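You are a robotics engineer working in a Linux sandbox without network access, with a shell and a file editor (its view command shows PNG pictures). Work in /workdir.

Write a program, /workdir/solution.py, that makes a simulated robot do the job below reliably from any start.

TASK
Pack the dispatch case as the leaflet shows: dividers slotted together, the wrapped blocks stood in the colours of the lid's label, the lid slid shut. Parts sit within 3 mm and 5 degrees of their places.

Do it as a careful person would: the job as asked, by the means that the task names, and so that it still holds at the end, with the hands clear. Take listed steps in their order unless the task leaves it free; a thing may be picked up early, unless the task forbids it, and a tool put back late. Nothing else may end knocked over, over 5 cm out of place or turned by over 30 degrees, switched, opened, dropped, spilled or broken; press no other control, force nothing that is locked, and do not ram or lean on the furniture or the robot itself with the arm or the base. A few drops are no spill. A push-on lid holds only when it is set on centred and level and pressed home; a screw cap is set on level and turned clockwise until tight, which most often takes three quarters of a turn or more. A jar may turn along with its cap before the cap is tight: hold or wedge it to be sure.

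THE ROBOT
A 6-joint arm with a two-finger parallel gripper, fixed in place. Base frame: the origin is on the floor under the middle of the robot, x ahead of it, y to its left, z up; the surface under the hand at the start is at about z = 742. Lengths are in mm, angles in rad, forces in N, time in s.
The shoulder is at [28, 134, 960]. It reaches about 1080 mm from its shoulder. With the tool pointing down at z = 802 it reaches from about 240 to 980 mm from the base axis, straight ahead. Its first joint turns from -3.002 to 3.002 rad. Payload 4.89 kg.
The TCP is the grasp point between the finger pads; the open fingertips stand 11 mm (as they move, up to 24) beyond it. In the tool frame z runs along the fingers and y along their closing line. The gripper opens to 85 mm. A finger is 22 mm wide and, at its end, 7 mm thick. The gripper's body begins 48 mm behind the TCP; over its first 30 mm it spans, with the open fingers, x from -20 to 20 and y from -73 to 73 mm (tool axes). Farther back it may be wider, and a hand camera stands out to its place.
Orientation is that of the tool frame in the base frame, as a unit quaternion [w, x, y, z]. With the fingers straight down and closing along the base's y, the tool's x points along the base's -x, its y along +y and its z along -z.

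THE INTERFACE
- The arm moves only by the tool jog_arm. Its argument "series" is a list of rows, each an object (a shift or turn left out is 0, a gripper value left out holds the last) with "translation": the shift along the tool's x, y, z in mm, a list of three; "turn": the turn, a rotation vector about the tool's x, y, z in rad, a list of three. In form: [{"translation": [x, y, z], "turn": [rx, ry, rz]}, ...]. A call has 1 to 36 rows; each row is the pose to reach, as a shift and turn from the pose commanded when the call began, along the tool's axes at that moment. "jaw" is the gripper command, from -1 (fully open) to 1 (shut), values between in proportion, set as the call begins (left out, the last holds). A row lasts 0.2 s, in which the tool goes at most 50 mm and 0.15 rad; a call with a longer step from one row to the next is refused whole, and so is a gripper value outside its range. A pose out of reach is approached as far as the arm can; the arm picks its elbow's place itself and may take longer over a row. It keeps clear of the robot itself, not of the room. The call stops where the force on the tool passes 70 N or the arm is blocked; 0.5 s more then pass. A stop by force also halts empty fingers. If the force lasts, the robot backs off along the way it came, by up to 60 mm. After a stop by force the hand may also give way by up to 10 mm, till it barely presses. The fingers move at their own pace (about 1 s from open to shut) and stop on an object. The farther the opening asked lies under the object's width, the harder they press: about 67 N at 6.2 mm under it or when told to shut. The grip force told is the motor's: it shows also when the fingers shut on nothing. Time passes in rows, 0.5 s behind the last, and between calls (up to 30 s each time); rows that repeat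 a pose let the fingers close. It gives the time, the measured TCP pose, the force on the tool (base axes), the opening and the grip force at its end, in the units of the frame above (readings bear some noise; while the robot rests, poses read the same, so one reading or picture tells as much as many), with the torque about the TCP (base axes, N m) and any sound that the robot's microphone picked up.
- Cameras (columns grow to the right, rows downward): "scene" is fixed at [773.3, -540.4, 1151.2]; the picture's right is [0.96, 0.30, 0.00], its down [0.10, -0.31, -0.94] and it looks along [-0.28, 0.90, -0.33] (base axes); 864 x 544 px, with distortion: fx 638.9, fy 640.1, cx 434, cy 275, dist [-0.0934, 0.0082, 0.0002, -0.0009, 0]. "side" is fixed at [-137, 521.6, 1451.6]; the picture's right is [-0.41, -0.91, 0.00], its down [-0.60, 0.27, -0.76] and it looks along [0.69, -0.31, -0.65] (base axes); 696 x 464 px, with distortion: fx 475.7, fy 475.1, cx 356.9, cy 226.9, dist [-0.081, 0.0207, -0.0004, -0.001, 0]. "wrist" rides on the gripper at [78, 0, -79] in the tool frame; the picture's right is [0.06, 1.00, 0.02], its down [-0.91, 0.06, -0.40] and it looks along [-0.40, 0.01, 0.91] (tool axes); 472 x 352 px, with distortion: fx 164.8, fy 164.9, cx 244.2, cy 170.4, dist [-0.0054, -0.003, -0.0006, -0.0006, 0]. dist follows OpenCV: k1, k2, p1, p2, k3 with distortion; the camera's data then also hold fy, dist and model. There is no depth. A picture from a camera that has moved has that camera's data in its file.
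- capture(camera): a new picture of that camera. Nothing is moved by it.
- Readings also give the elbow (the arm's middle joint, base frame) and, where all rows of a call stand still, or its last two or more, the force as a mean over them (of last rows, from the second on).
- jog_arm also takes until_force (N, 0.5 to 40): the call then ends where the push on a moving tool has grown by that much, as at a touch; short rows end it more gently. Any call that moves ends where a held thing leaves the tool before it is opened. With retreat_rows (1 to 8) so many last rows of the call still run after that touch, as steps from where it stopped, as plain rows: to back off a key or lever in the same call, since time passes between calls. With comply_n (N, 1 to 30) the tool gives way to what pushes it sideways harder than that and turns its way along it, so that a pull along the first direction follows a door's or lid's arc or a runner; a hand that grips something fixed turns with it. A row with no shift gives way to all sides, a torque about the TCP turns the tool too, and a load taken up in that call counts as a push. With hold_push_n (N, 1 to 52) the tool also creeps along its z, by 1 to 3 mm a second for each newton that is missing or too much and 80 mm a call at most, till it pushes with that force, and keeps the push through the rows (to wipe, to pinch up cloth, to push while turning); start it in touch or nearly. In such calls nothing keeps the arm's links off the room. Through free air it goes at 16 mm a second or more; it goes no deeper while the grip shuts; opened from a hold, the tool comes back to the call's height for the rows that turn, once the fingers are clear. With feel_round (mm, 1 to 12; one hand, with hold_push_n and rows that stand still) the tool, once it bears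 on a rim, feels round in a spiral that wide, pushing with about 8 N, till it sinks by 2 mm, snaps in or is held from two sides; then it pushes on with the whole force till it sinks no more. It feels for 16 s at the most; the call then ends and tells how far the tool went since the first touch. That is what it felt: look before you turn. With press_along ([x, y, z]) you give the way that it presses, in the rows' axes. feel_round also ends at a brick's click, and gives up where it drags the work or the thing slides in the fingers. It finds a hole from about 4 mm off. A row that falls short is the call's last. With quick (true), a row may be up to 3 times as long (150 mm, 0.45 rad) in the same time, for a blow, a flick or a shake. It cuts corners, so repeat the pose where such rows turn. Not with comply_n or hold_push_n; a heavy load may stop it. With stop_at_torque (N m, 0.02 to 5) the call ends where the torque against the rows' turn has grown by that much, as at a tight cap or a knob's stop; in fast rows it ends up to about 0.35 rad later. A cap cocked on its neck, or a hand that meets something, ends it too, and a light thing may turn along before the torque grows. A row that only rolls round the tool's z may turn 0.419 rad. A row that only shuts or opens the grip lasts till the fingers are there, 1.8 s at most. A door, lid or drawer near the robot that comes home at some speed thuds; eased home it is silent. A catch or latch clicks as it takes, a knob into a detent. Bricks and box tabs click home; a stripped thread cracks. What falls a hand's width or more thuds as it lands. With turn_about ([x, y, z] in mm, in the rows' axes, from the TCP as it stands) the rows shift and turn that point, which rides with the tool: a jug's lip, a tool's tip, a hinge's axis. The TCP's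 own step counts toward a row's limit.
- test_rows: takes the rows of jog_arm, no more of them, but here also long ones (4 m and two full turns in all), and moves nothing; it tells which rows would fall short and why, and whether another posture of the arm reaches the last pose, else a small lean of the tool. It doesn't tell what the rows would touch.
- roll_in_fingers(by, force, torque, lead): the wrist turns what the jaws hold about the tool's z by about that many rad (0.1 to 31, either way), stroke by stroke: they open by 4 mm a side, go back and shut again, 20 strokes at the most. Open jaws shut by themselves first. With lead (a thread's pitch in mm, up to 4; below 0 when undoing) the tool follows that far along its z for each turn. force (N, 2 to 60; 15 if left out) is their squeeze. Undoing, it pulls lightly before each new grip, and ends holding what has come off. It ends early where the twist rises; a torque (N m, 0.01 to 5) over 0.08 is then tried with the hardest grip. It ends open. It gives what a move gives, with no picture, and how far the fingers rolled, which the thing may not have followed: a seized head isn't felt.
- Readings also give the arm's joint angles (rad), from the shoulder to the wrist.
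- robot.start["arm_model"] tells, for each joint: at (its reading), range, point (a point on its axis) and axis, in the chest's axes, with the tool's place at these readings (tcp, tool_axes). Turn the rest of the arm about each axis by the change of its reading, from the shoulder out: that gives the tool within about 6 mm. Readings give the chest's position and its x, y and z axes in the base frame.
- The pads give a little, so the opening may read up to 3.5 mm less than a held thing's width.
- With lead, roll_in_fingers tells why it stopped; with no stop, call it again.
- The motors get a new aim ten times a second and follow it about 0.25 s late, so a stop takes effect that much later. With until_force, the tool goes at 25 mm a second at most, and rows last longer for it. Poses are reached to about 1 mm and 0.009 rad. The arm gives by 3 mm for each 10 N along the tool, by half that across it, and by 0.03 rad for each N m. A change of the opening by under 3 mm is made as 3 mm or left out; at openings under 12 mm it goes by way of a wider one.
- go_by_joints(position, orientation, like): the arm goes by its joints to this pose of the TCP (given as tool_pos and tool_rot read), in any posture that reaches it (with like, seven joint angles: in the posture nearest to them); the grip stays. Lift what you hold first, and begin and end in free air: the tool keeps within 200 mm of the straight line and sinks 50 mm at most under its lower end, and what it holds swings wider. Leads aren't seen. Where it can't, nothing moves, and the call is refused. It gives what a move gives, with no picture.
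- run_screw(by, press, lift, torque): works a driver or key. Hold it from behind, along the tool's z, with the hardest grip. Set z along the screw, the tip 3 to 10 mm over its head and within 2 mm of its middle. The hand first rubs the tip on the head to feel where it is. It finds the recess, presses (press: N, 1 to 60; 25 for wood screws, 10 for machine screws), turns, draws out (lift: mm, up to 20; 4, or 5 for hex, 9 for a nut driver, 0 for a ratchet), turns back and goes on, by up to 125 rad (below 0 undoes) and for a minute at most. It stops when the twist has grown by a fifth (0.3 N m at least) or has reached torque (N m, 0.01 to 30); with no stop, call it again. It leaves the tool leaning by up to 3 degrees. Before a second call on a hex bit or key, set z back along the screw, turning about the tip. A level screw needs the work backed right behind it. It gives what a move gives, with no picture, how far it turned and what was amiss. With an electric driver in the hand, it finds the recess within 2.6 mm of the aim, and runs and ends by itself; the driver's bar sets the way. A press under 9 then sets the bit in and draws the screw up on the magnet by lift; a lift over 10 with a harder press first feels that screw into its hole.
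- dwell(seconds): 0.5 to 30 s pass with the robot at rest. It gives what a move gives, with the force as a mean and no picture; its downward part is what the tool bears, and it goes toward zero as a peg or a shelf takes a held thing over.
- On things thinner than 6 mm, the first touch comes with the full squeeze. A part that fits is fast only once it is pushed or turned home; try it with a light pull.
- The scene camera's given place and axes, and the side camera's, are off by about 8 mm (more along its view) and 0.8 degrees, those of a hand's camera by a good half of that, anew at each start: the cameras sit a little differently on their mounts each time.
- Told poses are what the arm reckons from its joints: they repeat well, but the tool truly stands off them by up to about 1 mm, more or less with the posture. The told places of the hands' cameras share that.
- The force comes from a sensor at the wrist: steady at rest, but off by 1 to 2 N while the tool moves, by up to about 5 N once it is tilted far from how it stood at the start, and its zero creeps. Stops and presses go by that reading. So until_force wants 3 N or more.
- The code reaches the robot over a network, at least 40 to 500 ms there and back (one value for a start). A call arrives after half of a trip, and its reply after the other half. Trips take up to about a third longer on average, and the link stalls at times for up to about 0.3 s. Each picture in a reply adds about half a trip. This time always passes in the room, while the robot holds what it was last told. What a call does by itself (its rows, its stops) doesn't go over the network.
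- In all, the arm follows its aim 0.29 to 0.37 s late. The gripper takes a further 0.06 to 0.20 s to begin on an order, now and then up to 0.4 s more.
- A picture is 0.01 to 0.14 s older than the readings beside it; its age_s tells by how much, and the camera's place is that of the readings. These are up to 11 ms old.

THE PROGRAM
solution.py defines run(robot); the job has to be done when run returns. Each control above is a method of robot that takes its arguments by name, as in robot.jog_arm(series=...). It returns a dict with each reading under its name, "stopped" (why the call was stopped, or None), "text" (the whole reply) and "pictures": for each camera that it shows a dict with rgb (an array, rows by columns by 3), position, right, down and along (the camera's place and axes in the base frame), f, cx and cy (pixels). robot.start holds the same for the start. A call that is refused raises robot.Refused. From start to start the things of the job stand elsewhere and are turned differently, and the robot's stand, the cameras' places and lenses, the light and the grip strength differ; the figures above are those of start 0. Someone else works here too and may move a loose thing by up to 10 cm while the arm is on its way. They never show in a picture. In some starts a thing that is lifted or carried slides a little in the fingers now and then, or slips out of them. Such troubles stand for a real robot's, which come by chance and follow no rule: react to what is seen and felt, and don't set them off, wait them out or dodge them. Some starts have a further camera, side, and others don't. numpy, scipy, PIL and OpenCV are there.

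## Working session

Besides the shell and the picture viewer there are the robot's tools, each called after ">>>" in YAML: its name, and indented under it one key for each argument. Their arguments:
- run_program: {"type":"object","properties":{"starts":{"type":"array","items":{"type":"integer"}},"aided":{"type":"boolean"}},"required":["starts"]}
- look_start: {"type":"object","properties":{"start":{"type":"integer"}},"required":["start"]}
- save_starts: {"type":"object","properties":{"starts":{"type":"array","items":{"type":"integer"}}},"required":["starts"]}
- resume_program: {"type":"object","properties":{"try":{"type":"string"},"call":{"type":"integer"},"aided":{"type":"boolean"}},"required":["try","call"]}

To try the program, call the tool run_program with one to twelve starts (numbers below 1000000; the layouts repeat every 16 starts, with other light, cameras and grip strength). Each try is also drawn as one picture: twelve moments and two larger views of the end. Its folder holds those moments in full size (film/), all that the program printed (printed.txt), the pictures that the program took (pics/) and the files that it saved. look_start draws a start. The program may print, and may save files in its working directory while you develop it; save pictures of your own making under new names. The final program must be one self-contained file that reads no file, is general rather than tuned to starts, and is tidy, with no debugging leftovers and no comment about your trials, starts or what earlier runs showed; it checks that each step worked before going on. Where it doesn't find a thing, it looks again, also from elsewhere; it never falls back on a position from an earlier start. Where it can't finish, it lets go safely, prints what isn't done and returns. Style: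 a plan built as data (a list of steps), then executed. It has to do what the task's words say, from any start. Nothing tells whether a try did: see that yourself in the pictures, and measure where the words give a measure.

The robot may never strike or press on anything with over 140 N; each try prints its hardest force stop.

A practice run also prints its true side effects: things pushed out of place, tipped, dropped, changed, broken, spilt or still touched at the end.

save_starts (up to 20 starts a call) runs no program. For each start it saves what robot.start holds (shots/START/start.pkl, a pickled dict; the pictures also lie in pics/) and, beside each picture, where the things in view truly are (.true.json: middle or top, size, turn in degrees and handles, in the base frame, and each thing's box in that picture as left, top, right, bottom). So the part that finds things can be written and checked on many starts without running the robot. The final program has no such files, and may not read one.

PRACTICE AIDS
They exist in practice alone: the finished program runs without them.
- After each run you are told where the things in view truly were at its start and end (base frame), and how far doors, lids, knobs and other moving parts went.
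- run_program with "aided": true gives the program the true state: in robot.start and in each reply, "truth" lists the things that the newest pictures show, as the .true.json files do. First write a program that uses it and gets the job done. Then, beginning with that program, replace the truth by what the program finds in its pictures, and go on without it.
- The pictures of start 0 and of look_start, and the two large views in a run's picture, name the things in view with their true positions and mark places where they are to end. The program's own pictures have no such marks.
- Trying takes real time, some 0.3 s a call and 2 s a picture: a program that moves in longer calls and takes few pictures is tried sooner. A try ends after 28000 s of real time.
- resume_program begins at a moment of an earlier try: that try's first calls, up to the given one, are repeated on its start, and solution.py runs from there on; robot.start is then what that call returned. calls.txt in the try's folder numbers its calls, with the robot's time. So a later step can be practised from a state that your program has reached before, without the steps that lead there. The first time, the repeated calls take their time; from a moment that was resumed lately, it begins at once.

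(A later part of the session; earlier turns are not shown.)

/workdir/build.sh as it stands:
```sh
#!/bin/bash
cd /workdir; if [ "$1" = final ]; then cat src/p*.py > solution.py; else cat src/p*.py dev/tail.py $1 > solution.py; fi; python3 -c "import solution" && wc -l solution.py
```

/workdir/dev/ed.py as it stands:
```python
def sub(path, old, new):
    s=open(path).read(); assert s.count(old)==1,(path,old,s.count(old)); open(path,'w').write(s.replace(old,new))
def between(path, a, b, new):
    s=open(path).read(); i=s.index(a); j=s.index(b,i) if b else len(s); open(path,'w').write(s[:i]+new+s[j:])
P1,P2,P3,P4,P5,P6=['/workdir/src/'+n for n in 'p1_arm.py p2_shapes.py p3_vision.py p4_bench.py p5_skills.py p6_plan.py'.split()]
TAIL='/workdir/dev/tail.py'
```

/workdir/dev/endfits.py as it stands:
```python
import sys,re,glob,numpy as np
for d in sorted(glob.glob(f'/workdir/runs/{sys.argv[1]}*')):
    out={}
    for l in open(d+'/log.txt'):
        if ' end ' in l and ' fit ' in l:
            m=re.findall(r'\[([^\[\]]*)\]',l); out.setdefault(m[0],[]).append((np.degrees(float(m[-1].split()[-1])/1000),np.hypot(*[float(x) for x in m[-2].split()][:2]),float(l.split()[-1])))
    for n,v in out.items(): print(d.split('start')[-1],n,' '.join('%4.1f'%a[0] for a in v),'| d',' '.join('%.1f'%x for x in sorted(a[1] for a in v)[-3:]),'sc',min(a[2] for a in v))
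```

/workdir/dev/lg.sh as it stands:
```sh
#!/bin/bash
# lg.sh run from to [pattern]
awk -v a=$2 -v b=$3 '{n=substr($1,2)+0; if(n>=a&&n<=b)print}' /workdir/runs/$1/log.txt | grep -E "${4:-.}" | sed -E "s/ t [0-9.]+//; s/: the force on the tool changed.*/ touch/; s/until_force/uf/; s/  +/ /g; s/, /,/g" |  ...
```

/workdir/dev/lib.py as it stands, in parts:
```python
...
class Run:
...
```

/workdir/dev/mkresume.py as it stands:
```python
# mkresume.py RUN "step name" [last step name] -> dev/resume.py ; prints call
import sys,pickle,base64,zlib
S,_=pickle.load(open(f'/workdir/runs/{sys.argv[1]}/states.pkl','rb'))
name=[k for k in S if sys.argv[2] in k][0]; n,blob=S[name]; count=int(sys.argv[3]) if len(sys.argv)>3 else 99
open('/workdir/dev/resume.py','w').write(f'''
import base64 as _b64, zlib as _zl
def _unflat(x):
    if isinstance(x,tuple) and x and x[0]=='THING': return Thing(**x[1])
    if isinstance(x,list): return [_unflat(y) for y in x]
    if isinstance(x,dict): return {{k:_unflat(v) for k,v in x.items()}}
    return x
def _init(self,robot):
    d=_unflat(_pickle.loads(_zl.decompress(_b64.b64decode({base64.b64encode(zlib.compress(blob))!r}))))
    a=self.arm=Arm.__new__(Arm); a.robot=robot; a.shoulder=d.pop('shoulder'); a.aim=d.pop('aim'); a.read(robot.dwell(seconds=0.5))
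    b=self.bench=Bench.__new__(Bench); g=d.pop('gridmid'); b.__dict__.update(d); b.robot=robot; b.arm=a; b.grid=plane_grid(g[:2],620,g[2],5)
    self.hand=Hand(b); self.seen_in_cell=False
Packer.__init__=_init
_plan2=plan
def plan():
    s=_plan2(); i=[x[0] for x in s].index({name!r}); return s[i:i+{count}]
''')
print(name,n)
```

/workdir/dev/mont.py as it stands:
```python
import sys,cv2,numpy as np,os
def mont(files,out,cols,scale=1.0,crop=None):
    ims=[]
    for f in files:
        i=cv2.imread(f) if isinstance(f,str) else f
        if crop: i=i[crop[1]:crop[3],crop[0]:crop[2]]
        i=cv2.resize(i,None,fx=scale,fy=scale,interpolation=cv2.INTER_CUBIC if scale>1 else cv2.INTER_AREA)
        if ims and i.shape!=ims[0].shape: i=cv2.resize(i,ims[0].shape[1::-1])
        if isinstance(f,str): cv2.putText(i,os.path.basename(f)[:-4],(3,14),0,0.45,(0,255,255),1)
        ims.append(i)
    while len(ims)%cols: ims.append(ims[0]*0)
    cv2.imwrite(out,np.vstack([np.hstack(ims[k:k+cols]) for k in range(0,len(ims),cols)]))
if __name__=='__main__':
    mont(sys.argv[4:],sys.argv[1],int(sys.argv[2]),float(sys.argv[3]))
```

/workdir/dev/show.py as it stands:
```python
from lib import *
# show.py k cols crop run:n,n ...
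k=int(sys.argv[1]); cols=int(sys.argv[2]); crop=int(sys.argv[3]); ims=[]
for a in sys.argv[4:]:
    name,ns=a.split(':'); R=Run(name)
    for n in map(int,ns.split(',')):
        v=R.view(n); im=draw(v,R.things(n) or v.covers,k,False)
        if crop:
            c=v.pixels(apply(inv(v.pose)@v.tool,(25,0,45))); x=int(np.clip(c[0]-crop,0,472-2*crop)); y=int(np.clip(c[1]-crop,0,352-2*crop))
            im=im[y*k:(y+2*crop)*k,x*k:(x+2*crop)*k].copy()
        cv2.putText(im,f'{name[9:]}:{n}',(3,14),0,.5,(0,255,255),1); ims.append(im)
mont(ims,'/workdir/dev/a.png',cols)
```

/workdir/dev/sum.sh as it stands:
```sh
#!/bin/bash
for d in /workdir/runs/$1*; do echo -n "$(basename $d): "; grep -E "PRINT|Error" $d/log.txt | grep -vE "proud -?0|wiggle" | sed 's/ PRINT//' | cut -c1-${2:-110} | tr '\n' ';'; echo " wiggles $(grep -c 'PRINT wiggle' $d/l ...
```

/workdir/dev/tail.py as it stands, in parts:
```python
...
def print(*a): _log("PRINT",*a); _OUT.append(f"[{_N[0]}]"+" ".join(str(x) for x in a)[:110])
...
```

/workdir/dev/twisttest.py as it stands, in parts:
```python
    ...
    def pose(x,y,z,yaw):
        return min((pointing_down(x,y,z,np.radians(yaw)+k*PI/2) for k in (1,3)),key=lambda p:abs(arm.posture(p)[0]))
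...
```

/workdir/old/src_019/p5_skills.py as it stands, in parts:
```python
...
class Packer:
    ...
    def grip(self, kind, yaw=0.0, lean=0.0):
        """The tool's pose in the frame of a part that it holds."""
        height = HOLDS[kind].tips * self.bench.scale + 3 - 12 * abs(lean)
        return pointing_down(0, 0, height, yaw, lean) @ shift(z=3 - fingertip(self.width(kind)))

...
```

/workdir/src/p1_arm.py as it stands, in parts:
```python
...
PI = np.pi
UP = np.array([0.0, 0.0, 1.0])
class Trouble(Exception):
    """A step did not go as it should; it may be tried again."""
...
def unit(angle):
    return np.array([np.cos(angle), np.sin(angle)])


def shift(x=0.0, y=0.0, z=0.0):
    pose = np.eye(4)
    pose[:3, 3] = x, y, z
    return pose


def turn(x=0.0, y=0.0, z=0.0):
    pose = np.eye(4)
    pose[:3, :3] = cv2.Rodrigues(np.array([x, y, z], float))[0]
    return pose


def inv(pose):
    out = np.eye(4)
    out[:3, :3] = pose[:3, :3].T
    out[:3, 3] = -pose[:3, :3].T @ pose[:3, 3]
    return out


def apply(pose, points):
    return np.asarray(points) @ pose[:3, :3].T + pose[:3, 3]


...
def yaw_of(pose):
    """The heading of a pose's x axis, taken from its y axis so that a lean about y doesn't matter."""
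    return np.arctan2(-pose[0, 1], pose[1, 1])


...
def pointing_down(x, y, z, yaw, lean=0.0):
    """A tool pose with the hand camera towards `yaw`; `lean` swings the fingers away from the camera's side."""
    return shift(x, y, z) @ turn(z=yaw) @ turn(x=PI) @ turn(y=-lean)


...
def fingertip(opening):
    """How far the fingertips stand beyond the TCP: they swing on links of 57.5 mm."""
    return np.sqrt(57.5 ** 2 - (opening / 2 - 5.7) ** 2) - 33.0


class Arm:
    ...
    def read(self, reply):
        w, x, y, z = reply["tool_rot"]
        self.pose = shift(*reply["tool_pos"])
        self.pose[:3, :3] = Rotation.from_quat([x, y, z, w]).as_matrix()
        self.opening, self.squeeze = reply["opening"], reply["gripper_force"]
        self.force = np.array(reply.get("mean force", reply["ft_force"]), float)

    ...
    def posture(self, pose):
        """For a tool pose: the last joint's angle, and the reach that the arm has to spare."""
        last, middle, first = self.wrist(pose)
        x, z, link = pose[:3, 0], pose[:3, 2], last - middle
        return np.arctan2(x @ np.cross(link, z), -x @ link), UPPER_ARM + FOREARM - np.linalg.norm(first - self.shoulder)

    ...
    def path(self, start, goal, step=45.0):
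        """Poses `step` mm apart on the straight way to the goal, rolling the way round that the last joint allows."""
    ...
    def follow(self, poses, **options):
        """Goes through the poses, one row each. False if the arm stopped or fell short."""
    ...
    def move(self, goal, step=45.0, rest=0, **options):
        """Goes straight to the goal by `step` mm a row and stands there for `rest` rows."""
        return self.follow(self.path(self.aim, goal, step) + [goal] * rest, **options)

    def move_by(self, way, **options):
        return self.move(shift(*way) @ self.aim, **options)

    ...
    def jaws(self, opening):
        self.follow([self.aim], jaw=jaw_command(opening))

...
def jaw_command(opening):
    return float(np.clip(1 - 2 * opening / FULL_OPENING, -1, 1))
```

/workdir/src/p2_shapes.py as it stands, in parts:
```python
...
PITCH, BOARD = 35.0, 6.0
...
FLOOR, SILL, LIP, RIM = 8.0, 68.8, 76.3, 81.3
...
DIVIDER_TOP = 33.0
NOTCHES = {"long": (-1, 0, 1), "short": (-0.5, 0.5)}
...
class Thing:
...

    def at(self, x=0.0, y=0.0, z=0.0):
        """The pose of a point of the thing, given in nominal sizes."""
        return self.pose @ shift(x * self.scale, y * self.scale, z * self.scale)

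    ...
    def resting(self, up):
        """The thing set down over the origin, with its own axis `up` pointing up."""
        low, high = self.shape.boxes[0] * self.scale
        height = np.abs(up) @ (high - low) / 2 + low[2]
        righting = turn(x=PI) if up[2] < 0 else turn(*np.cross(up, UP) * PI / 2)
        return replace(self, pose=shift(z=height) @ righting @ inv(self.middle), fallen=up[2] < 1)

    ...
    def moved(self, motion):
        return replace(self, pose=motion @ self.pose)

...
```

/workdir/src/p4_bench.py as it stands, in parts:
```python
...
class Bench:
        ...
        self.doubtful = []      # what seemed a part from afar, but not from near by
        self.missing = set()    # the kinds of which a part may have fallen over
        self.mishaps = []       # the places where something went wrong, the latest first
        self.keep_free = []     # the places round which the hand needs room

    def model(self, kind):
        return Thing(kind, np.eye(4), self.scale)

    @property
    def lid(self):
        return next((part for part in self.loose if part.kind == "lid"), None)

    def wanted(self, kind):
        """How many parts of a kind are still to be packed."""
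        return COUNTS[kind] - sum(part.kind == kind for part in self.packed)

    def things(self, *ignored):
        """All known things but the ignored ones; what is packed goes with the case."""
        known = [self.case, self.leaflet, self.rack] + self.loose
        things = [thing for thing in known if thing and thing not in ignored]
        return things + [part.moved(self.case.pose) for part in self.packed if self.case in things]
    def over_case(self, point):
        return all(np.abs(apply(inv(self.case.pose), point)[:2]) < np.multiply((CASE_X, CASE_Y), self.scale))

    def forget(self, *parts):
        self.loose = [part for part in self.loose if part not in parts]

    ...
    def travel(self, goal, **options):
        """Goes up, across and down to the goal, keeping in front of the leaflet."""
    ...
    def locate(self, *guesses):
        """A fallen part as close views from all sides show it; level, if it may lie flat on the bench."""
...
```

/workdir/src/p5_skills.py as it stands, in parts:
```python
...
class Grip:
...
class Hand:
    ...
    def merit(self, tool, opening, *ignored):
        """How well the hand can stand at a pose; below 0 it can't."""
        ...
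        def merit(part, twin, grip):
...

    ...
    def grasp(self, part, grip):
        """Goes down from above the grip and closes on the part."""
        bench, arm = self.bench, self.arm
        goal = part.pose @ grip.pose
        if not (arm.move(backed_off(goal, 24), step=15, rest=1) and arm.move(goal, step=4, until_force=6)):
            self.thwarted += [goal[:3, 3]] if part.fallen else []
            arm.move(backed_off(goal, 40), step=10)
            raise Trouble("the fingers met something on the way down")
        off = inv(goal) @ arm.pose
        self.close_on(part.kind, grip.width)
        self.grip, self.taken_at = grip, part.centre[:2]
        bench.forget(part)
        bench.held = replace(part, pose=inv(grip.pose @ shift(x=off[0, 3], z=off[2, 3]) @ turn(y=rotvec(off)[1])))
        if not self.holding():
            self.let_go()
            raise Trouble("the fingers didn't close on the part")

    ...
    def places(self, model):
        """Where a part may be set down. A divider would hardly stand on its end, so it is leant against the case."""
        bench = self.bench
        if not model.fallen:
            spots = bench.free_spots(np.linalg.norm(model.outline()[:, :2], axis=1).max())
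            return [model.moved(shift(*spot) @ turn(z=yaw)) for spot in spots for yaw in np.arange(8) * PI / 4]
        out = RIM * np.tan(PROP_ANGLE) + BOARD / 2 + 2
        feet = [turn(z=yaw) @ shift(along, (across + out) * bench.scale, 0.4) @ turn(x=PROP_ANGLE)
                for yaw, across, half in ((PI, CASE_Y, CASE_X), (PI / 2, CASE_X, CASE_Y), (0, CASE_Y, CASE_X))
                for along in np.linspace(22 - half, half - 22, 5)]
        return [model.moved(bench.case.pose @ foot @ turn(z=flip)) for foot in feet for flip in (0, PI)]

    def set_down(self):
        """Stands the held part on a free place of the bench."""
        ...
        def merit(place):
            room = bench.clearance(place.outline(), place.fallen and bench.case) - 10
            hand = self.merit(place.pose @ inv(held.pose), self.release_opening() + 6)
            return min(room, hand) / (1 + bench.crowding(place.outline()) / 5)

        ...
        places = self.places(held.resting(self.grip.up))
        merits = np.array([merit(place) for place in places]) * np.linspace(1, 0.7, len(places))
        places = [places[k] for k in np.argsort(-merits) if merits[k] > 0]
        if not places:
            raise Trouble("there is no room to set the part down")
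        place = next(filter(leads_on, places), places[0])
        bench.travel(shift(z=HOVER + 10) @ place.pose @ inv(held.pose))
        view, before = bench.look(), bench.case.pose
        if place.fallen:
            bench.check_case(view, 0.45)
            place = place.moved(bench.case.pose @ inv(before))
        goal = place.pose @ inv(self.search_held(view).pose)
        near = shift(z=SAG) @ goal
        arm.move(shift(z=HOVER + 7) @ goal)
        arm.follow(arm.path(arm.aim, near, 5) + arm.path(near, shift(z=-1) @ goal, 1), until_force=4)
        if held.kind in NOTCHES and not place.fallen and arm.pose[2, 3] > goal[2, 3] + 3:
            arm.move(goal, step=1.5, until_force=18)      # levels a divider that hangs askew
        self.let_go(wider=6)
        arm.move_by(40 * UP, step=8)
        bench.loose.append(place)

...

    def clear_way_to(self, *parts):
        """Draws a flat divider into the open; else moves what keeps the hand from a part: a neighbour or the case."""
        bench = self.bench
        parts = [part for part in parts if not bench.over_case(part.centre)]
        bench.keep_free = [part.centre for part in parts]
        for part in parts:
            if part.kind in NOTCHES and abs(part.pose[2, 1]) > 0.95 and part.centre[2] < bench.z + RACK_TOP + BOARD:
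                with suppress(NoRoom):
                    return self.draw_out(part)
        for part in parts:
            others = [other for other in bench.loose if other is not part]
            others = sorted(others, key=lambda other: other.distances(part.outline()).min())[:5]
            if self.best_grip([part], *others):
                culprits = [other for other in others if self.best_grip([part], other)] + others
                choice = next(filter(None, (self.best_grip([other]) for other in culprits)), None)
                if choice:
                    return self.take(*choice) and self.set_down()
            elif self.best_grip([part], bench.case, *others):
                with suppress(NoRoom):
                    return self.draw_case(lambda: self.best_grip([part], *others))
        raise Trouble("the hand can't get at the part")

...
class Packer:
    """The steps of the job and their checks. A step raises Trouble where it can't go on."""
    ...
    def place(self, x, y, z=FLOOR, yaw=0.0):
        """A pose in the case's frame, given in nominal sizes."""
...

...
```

>>> run_program:
  starts: [3016,2068,3084]
  aided: true

```text
start 3016: the program ran to its end; ended at 1259 s after 764 calls; force stops 0; side effects: none; picture: runs/046_start3016/film.png
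truly, at the start (base frame, mm): dispatch case middle [575.0, 199.0, 776.0], turned -79.0 degrees; long divider middle [577.0, 419.0, 756.0], turned -88.0 degrees; long divider middle [613.0, 420.0, 756.0], turned -88.0 degrees; short divider middle [469.0, 415.0, 756.0], turned -88.0 degrees; short divider middle [505.0, 416.0, 756.0], turned -88.0 degrees; short divider middle [541.0, 418.0, 756.0], turned -88.0 degrees; copper wrapped block middle [556.0, -70.0, 765.0], turned 5.0 degrees; silver wrapped block middle [602.0, 23.0, 765.0], turned -61.0 degrees; dark wrapped block middle [652.0, 53.0, 765.0], turned 88.0 degrees; silver wrapped block middle [505.0, -88.0, 765.0], turned -123.0 degrees; dark wrapped block middle [444.0, 1.0, 765.0], turned -84.0 degrees; copper wrapped block middle [461.0, 47.0, 765.0], turned -2.0 degrees; copper wrapped block middle [696.0, -78.0, 765.0], turned 142.0 degrees; dark wrapped block middle [533.0, 23.0, 765.0], turned -87.0 degrees; silver wrapped block middle [408.0, -60.0, 765.0], turned -39.0 degrees; dark wrapped block middle [392.0, -204.0, 765.0], turned -35.0 degrees
truly, at the end (base frame, mm): dispatch case middle [575.0, 199.0, 776.0], turned -79.0 degrees; long divider middle [593.0, 202.0, 760.0], turned 101.0 degrees; long divider middle [558.0, 196.0, 760.0], turned 101.0 degrees; short divider middle [582.0, 164.0, 760.0], turned -169.0 degrees; short divider middle [575.0, 199.0, 760.0], turned -169.0 degrees; short divider middle [568.0, 235.0, 760.0], turned -169.0 degrees; copper wrapped block middle [571.0, 218.0, 772.0], turned 100.0 degrees; silver wrapped block middle [621.0, 152.0, 772.0], turned -81.0 degrees; dark wrapped block middle [615.0, 188.0, 772.0], turned 101.0 degrees; silver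 wrapped block middle [609.0, 223.0, 772.0], turned -77.0 degrees; dark wrapped block middle [586.0, 146.0, 772.0], turned -79.0 degrees; copper wrapped block middle [550.0, 140.0, 772.0], turned 11.0 degrees; copper wrapped block middle [601.0, 258.0, 772.0], turned -170.0 degrees; dark wrapped block middle [564.0, 253.0, 772.0], turned 97.0 degrees; silver wrapped block middle [544.0, 175.0, 772.0], turned 9.0 degrees; dark wrapped block middle [537.0, 210.0, 772.0], turned 12.0 degrees
[764]The case is packed and shut. cpu 50

start 2068: the program ran to its end; ended at 1356 s after 758 calls; force stops 0; side effects: none; picture: runs/046_start2068/film.png
truly, at the start (base frame, mm): dispatch case middle [239.0, 636.0, 786.0], turned 176.0 degrees; long divider middle [31.0, 610.0, 766.0], turned 177.0 degrees; long divider middle [35.0, 680.0, 766.0], turned -3.0 degrees; short divider middle [28.0, 540.0, 766.0], turned -3.0 degrees; short divider middle [30.0, 575.0, 766.0], turned -3.0 degrees; short divider middle [33.0, 645.0, 766.0], turned 177.0 degrees; copper wrapped block middle [582.0, 522.0, 774.0], turned 69.0 degrees; silver wrapped block middle [488.0, 615.0, 774.0], turned -58.0 degrees; dark wrapped block middle [367.0, 693.0, 774.0], turned 150.0 degrees; silver wrapped block middle [334.0, 549.0, 774.0], turned 159.0 degrees; dark wrapped block middle [514.0, 665.0, 774.0], turned -107.0 degrees; copper wrapped block middle [473.0, 408.0, 774.0], turned 71.0 degrees; copper wrapped block middle [450.0, 696.0, 774.0], turned 75.0 degrees; dark wrapped block middle [503.0, 486.0, 774.0], turned 75.0 degrees; silver wrapped block middle [530.0, 733.0, 774.0], turned 89.0 degrees; dark wrapped block middle [604.0, 572.0, 774.0],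 turned -173.0 degrees
truly, at the end (base frame, mm): dispatch case middle [240.0, 636.0, 786.0], turned 176.0 degrees; long divider middle [238.0, 618.0, 769.0], turned 176.0 degrees; long divider middle [241.0, 653.0, 769.0], turned -4.0 degrees; short divider middle [239.0, 635.0, 769.0], turned 86.0 degrees; short divider middle [274.0, 633.0, 769.0], turned 86.0 degrees; short divider middle [205.0, 638.0, 769.0], turned -94.0 degrees; copper wrapped block middle [290.0, 599.0, 782.0], turned 86.0 degrees; silver wrapped block middle [255.0, 599.0, 782.0], turned -4.0 degrees; dark wrapped block middle [292.0, 632.0, 782.0], turned 86.0 degrees; silver wrapped block middle [224.0, 672.0, 782.0], turned -93.0 degrees; dark wrapped block middle [259.0, 669.0, 782.0], turned -95.0 degrees; copper wrapped block middle [191.0, 674.0, 782.0], turned 176.0 degrees; copper wrapped block middle [222.0, 637.0, 782.0], turned 86.0 degrees; dark wrapped block middle [220.0, 602.0, 782.0], turned 86.0 degrees; silver wrapped block middle [295.0, 667.0, 782.0], turned 86.0 degrees; dark wrapped block middle [187.0, 640.0, 782.0], turned 176.0 degrees
[758]The case is packed and shut. cpu 48

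start 3084: the program ran to its end; ended at 585 s after 191 calls; force stops 0; side effects: none; picture: runs/046_start3084/film.png
truly, at the start (base frame, mm): dispatch case middle [552.0, 420.0, 773.0], turned -31.0 degrees; long divider middle [356.0, 533.0, 753.0], turned -39.0 degrees; long divider middle [378.0, 559.0, 753.0], turned -39.0 degrees; short divider middle [291.0, 453.0, 753.0], turned -39.0 degrees; short divider middle [312.0, 480.0, 753.0], turned -39.0 degrees; short divider middle [334.0, 506.0, 753.0], turned -39.0 degrees; copper wrapped block middle [746.0, 178.0, 762.0], turned 143.0 degrees; silver wrapped block middle [651.0, 145.0, 762.0], turned -100.0 degrees; dark wrapped block middle [597.0, 69.0, 762.0], turned 39.0 degrees; silver wrapped block middle [570.0, 174.0, 762.0], turned 21.0 degrees; dark wrapped block middle [522.0, 258.0, 762.0], turned -7.0 degrees; copper wrapped block middle [706.0, 350.0, 762.0], turned 171.0 degrees; copper wrapped block middle [481.0, 202.0, 762.0], turned 168.0 degrees; dark wrapped block middle [823.0, 352.0, 762.0], turned -84.0 degrees; silver wrapped block middle [668.0, 80.0, 762.0], turned 62.0 degrees; dark wrapped block middle [472.0, 341.0, 762.0], turned 138.0 degrees
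truly, at the end (base frame, mm): dispatch case middle [552.0, 420.0, 773.0], turned -31.0 degrees; long divider middle [552.0, 421.0, 754.0], turned 2.0 degrees; long divider middle [378.0, 559.0, 753.0], turned -39.0 degrees; short divider middle [291.0, 453.0, 753.0], turned -39.0 degrees; short divider middle [312.0, 480.0, 753.0], turned -39.0 degrees; short divider middle [334.0, 506.0, 753.0], turned -39.0 degrees; copper wrapped block middle [746.0, 178.0, 762.0], turned 143.0 degrees; silver wrapped block middle [651.0, 145.0, 762.0], turned -100.0 degrees; dark wrapped block middle [597.0, 69.0, 762.0], turned 39.0 degrees; silver wrapped block middle [570.0, 174.0, 762.0], turned 21.0 degrees; dark wrapped block middle [522.0, 258.0, 762.0], turned -7.0 degrees; copper wrapped block middle [706.0, 350.0, 762.0], turned 171.0 degrees; copper wrapped block middle [481.0, 202.0, 762.0], turned 168.0 degrees; dark wrapped block middle [823.0, 352.0, 762.0], turned -84.0 degrees; silver wrapped block middle [668.0, 80.0, 762.0], turned 62.0 degrees; dark wrapped block middle [472.0, 341.0, 762.0], turned 138.0 degrees
[191]Not done: slot in long divider 1; slot in long divider 2; slot in short divider 1; slot in short divider 2; sl cpu 293
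```

```bash
cd /workdir && python3 dev/endfits.py 046; dev/sum.sh 046_start3084 90; dev/lg.sh 046_start3084 44 60 "" 150 | grep -v "wrapped\|dwell" | head -32; grep -A12 STOCK runs/046_start3084/log.txt | grep " long" | cut -c1-100; cd dev; python3 - <<'EOF'
from lib import *
R=Run('046_start3084'); print(sorted(R.meta)[15:40])
EOF
```

```text
2068 639  2.8  5.1  0.1  0.1 -0.2  0.8  0.1  0.5  3.2 -6.8 -4.6 -0.2 | d 1.4 2.2 2.7 sc 0.64
2068 701  5.1 -0.2 -0.1  0.2  0.3  0.9 -0.1 -0.1  2.6 -3.9  0.2  0.3 | d 1.1 1.6 2.1 sc 0.61
2068 733 -0.4 -0.1  0.2  0.2 -0.1  1.0  0.4  1.2  2.8 -1.8  0.3  0.1 | d 1.2 1.7 2.1 sc 0.63
2068 758 -1.5 -0.2 -0.4  0.4  0.2  0.5 -0.4 -1.3 -0.3 -2.4  0.3 -0.1 | d 1.3 1.7 2.1 sc 0.62
3016 638 -0.2  1.5 -4.6 -2.3 -2.3 -0.1 -0.2 -3.6 -0.3  3.7 -6.6  0.1 | d 2.5 2.5 2.7 sc 0.59
3016 722 -0.5  1.7 -0.3 -1.8 -2.6  0.3 -1.0 -0.1  0.2  1.4 -2.1 -0.4 | d 1.7 2.2 2.6 sc 0.52
3016 747 -0.1  1.5 -0.4 -2.1 -2.7 -0.6 -0.3 -0.7  0.9  1.4 -2.2  0.2 | d 1.6 1.7 2.1 sc 0.54
3016 764 -0.7  1.7  0.2 -2.1 -1.4 -0.6 -0.1 -1.4  0.2  1.6 -2.3 -0.4 | d 1.6 1.6 2.3 sc 0.62
046_start3084: [46] slot in long divider 1: the arm was stopped on its way;[83] slot in long divider 1: the hand can't get at the part;[101] slot in long divider 1: the hand can't get at the part;[119] slot in long divider 1: the hand can't get at the part;[137] slot in long divider 1: the hand can't get at the part;[155] slot in long divider 1: the hand can't get at the part;[173] slot in long divider 1: the hand can't get at the part;[191] slot in long divider 1: the hand can't get at the part;[191] Not done: slot in long divider 1; slot in long divider 2; slot in short divider 1; s; wiggles 0
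[44] close_on 1296 1 {'jaw': 1.0} [356.5,534.1,780.0] F [-0.26,-0.73,-0.18] T [-0.02,0.04,0.06] op 5.4 26.8 
[45] TRUTH long divider [356.0,533.0,774.0] -39.0 [757.0,790.0]
[45] INHAND [ 0.15 -1.5 -0.96] 1
[45] lift 1322 3 [356.8,534.3,800.3] F [0.2,-0.4,-0.5] T [0.04,0.02,0.0] op 5.4 27.0 
[46] TRUTH long divider [552.0,421.0,766.0] 3.0 [741.0,791.0]
[46] SLID long [ 2.1 -17.2 98.6] 47
[46] travel 889 16 [561.8,435.5,891.8] F [-0.1,-0.3,-0.1] T [0.02,0.0,0.03] op 0.0 22.7 stopped in row 15: the held thing left the tool; the commanded
[46] PRINT slot in long divider 1: the arm was stopped on its way
[47] TRUTH long divider [552.0,421.0,754.0] 2.0 [741.0,767.0]
[47] SLID long [ 1.7 -16.9 126.8] 48
[47] rise 873 1 [561.5,435.5,908.0] F [0.0,-0.7,-0.1] T [0.1,0.01,0.0] op 0.0 22.7 
[48] let_go 1331 1 {'jaw': 0.69} [561.6,435.5,908.1] F [0.13,-0.34,-0.39] T [0.07,0.0,-0.01] op 12.9 0.0 
[49] travel 889 9 [393.6,475.2,922.9] F [-0.35,-0.27,-0.22] T [0.09,0.05,0.01] op 12.9 0.0 
[51] travel 889 9 [522.4,379.1,922.9] F [0.39,-0.48,-0.44] T [-0.04,0.02,0.01] op 12.9 0.1 
[53] travel 889 9 [649.6,282.7,923.6] F [0.72,-0.55,-0.24] T [0.04,0.04,0.01] op 12.9 0.1 
[55] travel 889 9 [769.7,192.3,923.4] F [0.47,-0.39,-0.27] T [0.0,0.02,0.01] op 12.9 0.2 
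[57] travel 889 9 [889.2,102.4,922.7] F [0.27,-0.35,-0.29] T [0.04,0.01,0.0] op 12.9 0.1 
[59] travel 889 17 [863.9,134.2,923.3] F [-0.07,-0.39,-0.61] T [0.05,-0.05,0.0] op 12.9 0.1 
[32]      long cream [356.25 533.35 736.83] 140.6 1.0 0.76
[32]      long cream [378.   559.96 736.75] 140.6 1.0 0.73
[83]      long cream [378.06 560.09 736.28] 140.6 1.0 0.75
[101]      long cream [552.55 433.19 742.99] 2.6 0.54 0.7
[101]      long cream [378.12 559.81 736.9 ] 140.7 1.0 0.72
[119]      long cream [552.55 433.19 742.99] 2.6 0.54 0.7
[119]      long cream [378.04 560.06 736.34] 140.6 1.0 0.74
[137]      long cream [552.55 433.19 742.99] 2.6 0.54 0.7
[137]      long cream [378.   559.81 736.92] 140.7 1.0 0.72
[155]      long cream [552.55 433.19 742.99] 2.6 0.54 0.7
[155]      long cream [378.12 559.92 736.58] 140.6 1.0 0.75
[173]      long cream [552.55 433.19 742.99] 2.6 0.54 0.7
[173]      long cream [378.17 559.9  736.49] 140.7 1.0 0.72
[191]      long cream [552.55 433.19 742.99] 2.6 0.54 0.7
[191]      long cream [378.06 559.76 736.89] 140.6 1.0 0.75
[32, 34, 39, 41, 50, 52, 54, 56, 58, 60, 62, 64, 66, 68, 70, 72, 74, 77, 79, 81, 83, 85, 87, 89, 91]
```

```bash
cd /workdir && for d in runs/0[1-4]*; do [ -f $d/log.txt ] || continue; grep -q "fault injection: .*drop\|def _init" $d/solution.py && continue; n=$(grep -c "PRINT slot.*\(slipped\|stopped on\)" $d/log.txt); b=$(grep -c "PRINT \(stand\|enter\).*\(slipped\|stopped on\)" $d/log.txt); f=$(grep -c "PRINT Not done" $d/log.txt); echo "$(basename $d | sed s/_start/:/) $n $b $f"; done > /tmp/s.txt; wc -l < /tmp/s.txt; awk '$2+$3+$4>0' /tmp/s.txt | tr '\n' ';'; echo; head -c 1500 dev/drop.py; python3 dev/show.py 2 2 0 046_start3084:77,79
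```

```text
98
011:0 0 0 1;011:1 0 0 1;011:4 0 0 1;011:7 0 0 1;018:0 0 0 1;018:4 0 1 1;019:3 0 3 1;019:5 0 3 1;019:8 2 0 1;022:35 0 0 1;022:37 1 0 0;022:6 2 0 1;022:8 0 0 1;023:12 0 0 1;023:35 0 0 1;023:6 0 0 1;023:8 2 0 1;025:4 1 0 0;026:37 1 0 0;026:8 2 0 0;027:41 1 0 0;027:70 1 0 1;028:0 5 0 1;028:1 6 0 1;028:10 2 0 1;028:2 4 0 1;028:3 1 0 1;028:5 3 0 1;028:7 3 0 1;028:9 1 0 1;029:0 2 0 1;029:1 6 0 1;029:10 4 0 1;029:2 2 0 1;029:3 4 0 1;029:5 1 0 1;029:7 4 0 1;029:9 3 0 1;030:0 5 0 0;030:10 5 0 0;030:11 5 0 0;030:2 4 0 1;030:3 5 0 0;030:5 1 0 1;031:37 1 0 0;031:4 1 0 0;031:6 1 0 0;031:70 1 0 0;031:8 2 0 0;034:3 0 1 1;034:6 3 0 0;038:3084 2 0 0;038:3118 1 0 0;046:3084 1 0 1;
# fault injection: lets go of parts on the way
import os as _os
_RNG=np.random.default_rng(int.from_bytes(_os.urandom(4),'big'))
_DROPPED=set(); _STEP=[None]; _ARMED=[False]
_KINDS=globals().get('_KINDS',('long','short')); _ROWS=globals().get('_ROWS',(2,16))
_hold_over=Packer.hold_over
def _ho(self,place,above):
    key=tuple(place[:2,3].round())
    if self.bench.held.kind in _KINDS and key not in _DROPPED:
        _DROPPED.add(key); _ARMED[0]=True
    return _hold_over(self,place,above)
Packer.hold_over=_ho
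_fol=Arm.follow
def _follow(self,poses,**o):
    if _ARMED[0]:
        _ARMED[0]=False; k=min(int(_RNG.integers(*_ROWS)),len(poses)-2); op=self.opening
        print('INJECT',k,len(poses))
        if not _fol(self,poses[:k]): return False
        _fol(self,poses[k:k+2],jaw=jaw_command(op+10))
        _fol(self,[self.aim],jaw=jaw_command(op-0.5 if 22<op<27 else 0))
        return False
    return _fol(self,poses,**o)
Arm.follow=_follow
```

View /workdir/dev/a.png

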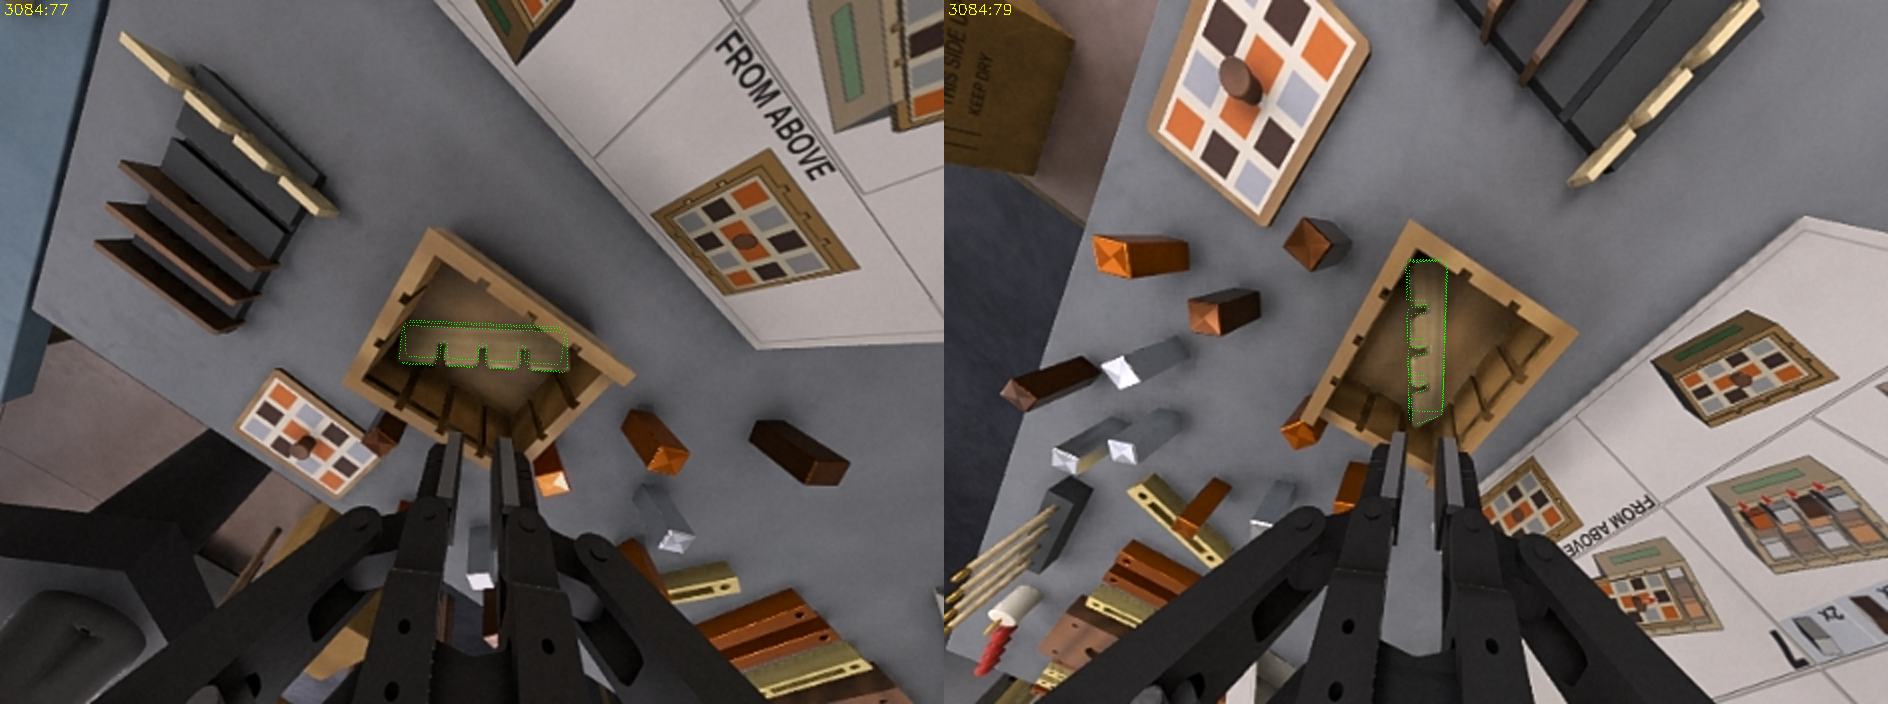

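```bash
cd /workdir/dev && cat > t_fish0.py <<'EOF'
from lib import *
import re
out=[]
for d in sorted(glob.glob('/workdir/runs/0[2-4]*')):
    try: R=Run(os.path.basename(d)); L=open(d+'/log.txt').read()
    except Exception: continue
    if 'PRINT Not done' not in L or not R.meta: continue
    why=re.findall(r'\[(\d+)\] PRINT (slot[^\n]*)',L)
    if not why: continue
    try: th=[Thing(*c) for c in R.meta[max(R.meta)]['covers']]
    except Exception: continue
    case=[t for t in th if t.kind=='case'][0]
    for t in th:
        p=apply(inv(case.pose),t.centre)
        if t.kind in NOTCHES and t.fallen and abs(p[0])<77 and abs(p[1])<60:
            r=(inv(case.pose)@t.pose)
            print(os.path.basename(d),why[-1][1][-30:],t.kind,p.round(),'X',r[:3,0],'Y',r[:3,1]); out.append((os.path.basename(d),th,th.index(t)))
pickle.dump([(n,[tuple(t.__dict__.values()) for t in th],i) for n,th,i in out],open('fish.pkl','wb'))
EOF
python3 t_fish0.py; cat state.py | cut -c1-250; cat first6.py
```

```text
029_start9 r 1: the divider doesn't go in long [-5.  2. 22.] X [ 0.84  0.54 -0.  ] Y [-0.37  0.57 -0.74]
030_start5 the hand can't get at the part long [ 1. -3. 27.] X [ 0.86  0.45 -0.24] Y [0.22 0.11 0.97]
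046_start3084 the hand can't get at the part long [ 0. -1. 19.] X [0.84 0.54 0.01] Y [-0.29  0.45  0.84]
from lib import *
def unflat(x):
    if isinstance(x,tuple) and x and x[0]=='THING': return Thing(**x[1])
    if isinstance(x,list): return [unflat(y) for y in x]
    if isinstance(x,dict): return {k:unflat(v) for k,v in x.items()}
    return x
def packer(run,step):
    S,TR=pickle.load(open(f'/workdir/runs/{run}/states.pkl','rb'))
    name=[k for k in S if step in k][0]; n,blob=S[name]
    d=unflat(pickle.loads(blob)); self=Packer.__new__(Packer)
    a=self.arm=Arm.__new__(Arm); a.robot=None; a.shoulder=d.pop('shoulder'); a.aim=d.pop('aim'); a.pose=a.aim.copy(); a.opening=30
    b=self.bench=Bench.__new__(Bench); g=d.pop('gridmid'); b.rack=None; b.mishaps=[]; b.keep_free=[]; b.__dict__.update(d); b.robot=None; b.arm=a; b.grid=plane_grid(g[:2],620,g[2],5)
    self.hand=Hand(b); self.seen_in_cell=False
    return self
def topmap(b,extra=(),k=3):
    im=cv2.applyColorMap(np.uint8(b.heights*1.7),cv2.COLORMAP_BONE); im=cv2.resize(im,None,fx=k,fy=k,interpolation=cv2.INTER_NEAREST)
    for ts,c in ((b.things(),(0,255,0)),(extra,(0,0,255))):
        for t in ts:
            P=t.outline() if isinstance(t,Thing) else t
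            for u in (((P[:,:2]-b.grid[0,0,:2])/5+.5)*k).astype(int): cv2.circle(im,tuple(map(int,u)),0,c,-1)
    return im[::-1]

_plan3=plan
def plan(): return _plan3()[:6]
```

```bash
cd /workdir && cp -r src old/src_046 && cat > dev/e14.py <<'EOF'
from ed import *
sub(P5,'''    def clear_way_to(self, *parts):
        """Draws a flat divider into the open; else moves what keeps the hand from a part: a neighbour or the case."""
        bench = self.bench
''','''    def fish_out(self, part):
        """Takes out a divider that leans across the case's floor: one pad swings its upper edge up till it stands."""
        bench, arm, scale = self.bench, self.arm, part.scale
        part.pose = bench.locate(part).pose
        up, along = np.copysign(1, part.pose[2, 2]), np.arctan2(part.pose[1, 0], part.pose[0, 0])
        frame = shift(*part.centre) @ turn(z=along)
        _, out, rise = up * (inv(frame) @ part.pose)[:3, 2]
        slope, side = np.arctan2(rise, abs(out)), np.copysign(1, out)
        opening = np.clip(6 + 10 * np.tan(PI / 2 - slope), 16, 40)
        foot = (BOARD * unit(slope - PI / 2) - DIVIDER_TOP * unit(slope)) * scale / 2

        def tool(x, yaw, angle, gap, depth):
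            y, z = foot + DIVIDER_TOP * scale * unit(angle) + (gap - opening / 2, fingertip(opening) - depth)
            return frame @ pointing_down(x, side * y, z, yaw)

        at = max(product(range(-20, 21, 4), (0, PI)), key=lambda at: self.merit(tool(*at, slope, 2, 4), opening, part))
        beside, raised = tool(*at, slope, 2, 4), tool(*at, 1.1, -2, 10)
        bench.travel(shift(z=RIM) @ beside, jaw=jaw_command(opening))
        arm.move(beside, step=3, until_force=6)
        if arm.pose[2, 3] > beside[2, 3] + 4:
            raise Trouble("the hand can't get at the part")
        swing = [tool(*at, angle, -2, 4) for angle in np.linspace(slope, 1.1, 10)]
        arm.follow(arm.path(arm.aim, swing[0], 2) + swing + arm.path(swing[-1], raised, 2), until_force=12)
        righted = part.resting((0, 0, up)).moved(shift(*arm.aim[:2, 3], bench.z + FLOOR * scale) @ turn(z=along))
        bench.forget(part)
        self.seize(righted, Grip(inv(righted.pose) @ arm.aim, BOARD * scale, up=(0, 0, up)))
        arm.move_by(RIM * UP, step=5, until_force=10)
        self.set_down()

    def clear_way_to(self, *parts):
        """Gets a fallen divider into the open; else moves what keeps the hand from a part: a neighbour or the case."""
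        bench = self.bench
        for part in parts:
            if part.kind in NOTCHES and bench.over_case(part.centre) and abs(part.pose[2, 0]) < 0.35:
                return self.fish_out(part)
''')
sub(P5,'''        bench, arm = self.bench, self.arm
        goal = part.pose @ grip.pose
        if not (arm.move(backed''','''        arm, goal = self.arm, part.pose @ grip.pose
        if not (arm.move(backed''')
sub(P5,'''        off = inv(goal) @ arm.pose
''','''        self.seize(part, grip)

    def seize(self, part, grip):
        bench, off = self.bench, inv(part.pose @ grip.pose) @ self.arm.pose
''')
sub(P5,'''        if not model.fallen:
            spots =''','''        if not model.on_end:
            spots =''')
sub(P5,"place.fallen and bench.case) - 10","place.on_end and bench.case) - 10")
sub(P5,'''        if place.fallen:
            bench.check_case''','''        if place.on_end:
            bench.check_case''')
sub(P5,"and not place.fallen and arm.pose","and not place.on_end and arm.pose")
sub(P2,'''    def at(self, x=0.0''','''    @property
    def on_end(self):
        return abs(self.pose[2, 0]) > 0.7

    def at(self, x=0.0''')
EOF
cd dev && python3 e14.py && sed -i 's/; self.seen_in_cell=False//' mkresume.py && cd .. && grep -h -A16 "def locate" src/p4_bench.py; cat > dev/dropin.py <<'EOF'
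# fault injection: drops dividers into the case
import os as _os
_RNG=np.random.default_rng(int.from_bytes(_os.urandom(4),'big'))
_DROPPED=set()
_hold_over=Packer.hold_over
def _ho(self,place,above):
    key=tuple(place[:2,3].round()); b=self.bench
    if key not in _DROPPED:
        _DROPPED.add(key); yaw=_RNG.choice([-1,1])*_RNG.uniform(*_YAW)
        at=b.case.pose@shift(*_RNG.normal(0,_SD,2),_RNG.uniform(100,125))@turn(z=yaw_of(place)+yaw)
        b.travel(min((at@turn(z=k)@inv(b.held.pose) for k in (0,PI)),key=lambda t:abs(self.arm.posture(t)[0])))
        print('INJECT',round(yaw,2)); self.arm.move_by((*_RNG.normal(0,8,2),0),step=5,jaw=jaw_command(16)); self.arm.jaws(0); raise Trouble('dropped')
    return _hold_over(self,place,above)
Packer.hold_over=_ho
_plan3=plan
def plan(): return _plan3()[:_STEPS]
_STEPS,_YAW,_SD=2,(0.5,0.62),1.5
ATTEMPTS=5
EOF
./build.sh dev/dropin.py
```

```text
    def locate(self, *guesses):
        """A fallen part as close views from all sides show it; level, if it may lie flat on the bench."""
        views = self.circle(guesses[0].centre[:2])
        part = best_fit(guesses, views, ANY_WAY, (7, 5, 3, 2, 1.5), guesses[0].middle)
        flat = part.resting(up_axis(part.pose))
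        yaw = yaw_of(part.pose @ inv(flat.pose))
        level = self.refit(flat.moved(shift(*part.centre[:2], self.z) @ turn(z=yaw)), views)
        part = level if level.score > part.score - 0.05 else part
        return replace(part, colour=self.colour_of(part, views) or part.colour)

    def could_lie(self, part, slack):
        """Whether a part is above the bench, clear of all but the slotted rack, and mostly open to view from above."""
        points = part.outline()
        hidden = np.any([thing.hides(part.centre + 300 * UP, points) for thing in self.things()], axis=0)
        return min(self.clearance(points, self.rack), points[:, 2].min() - self.z) > -slack and hidden.mean() < 0.5

    def bear_out(self, guesses, views):
2118 solution.py
```

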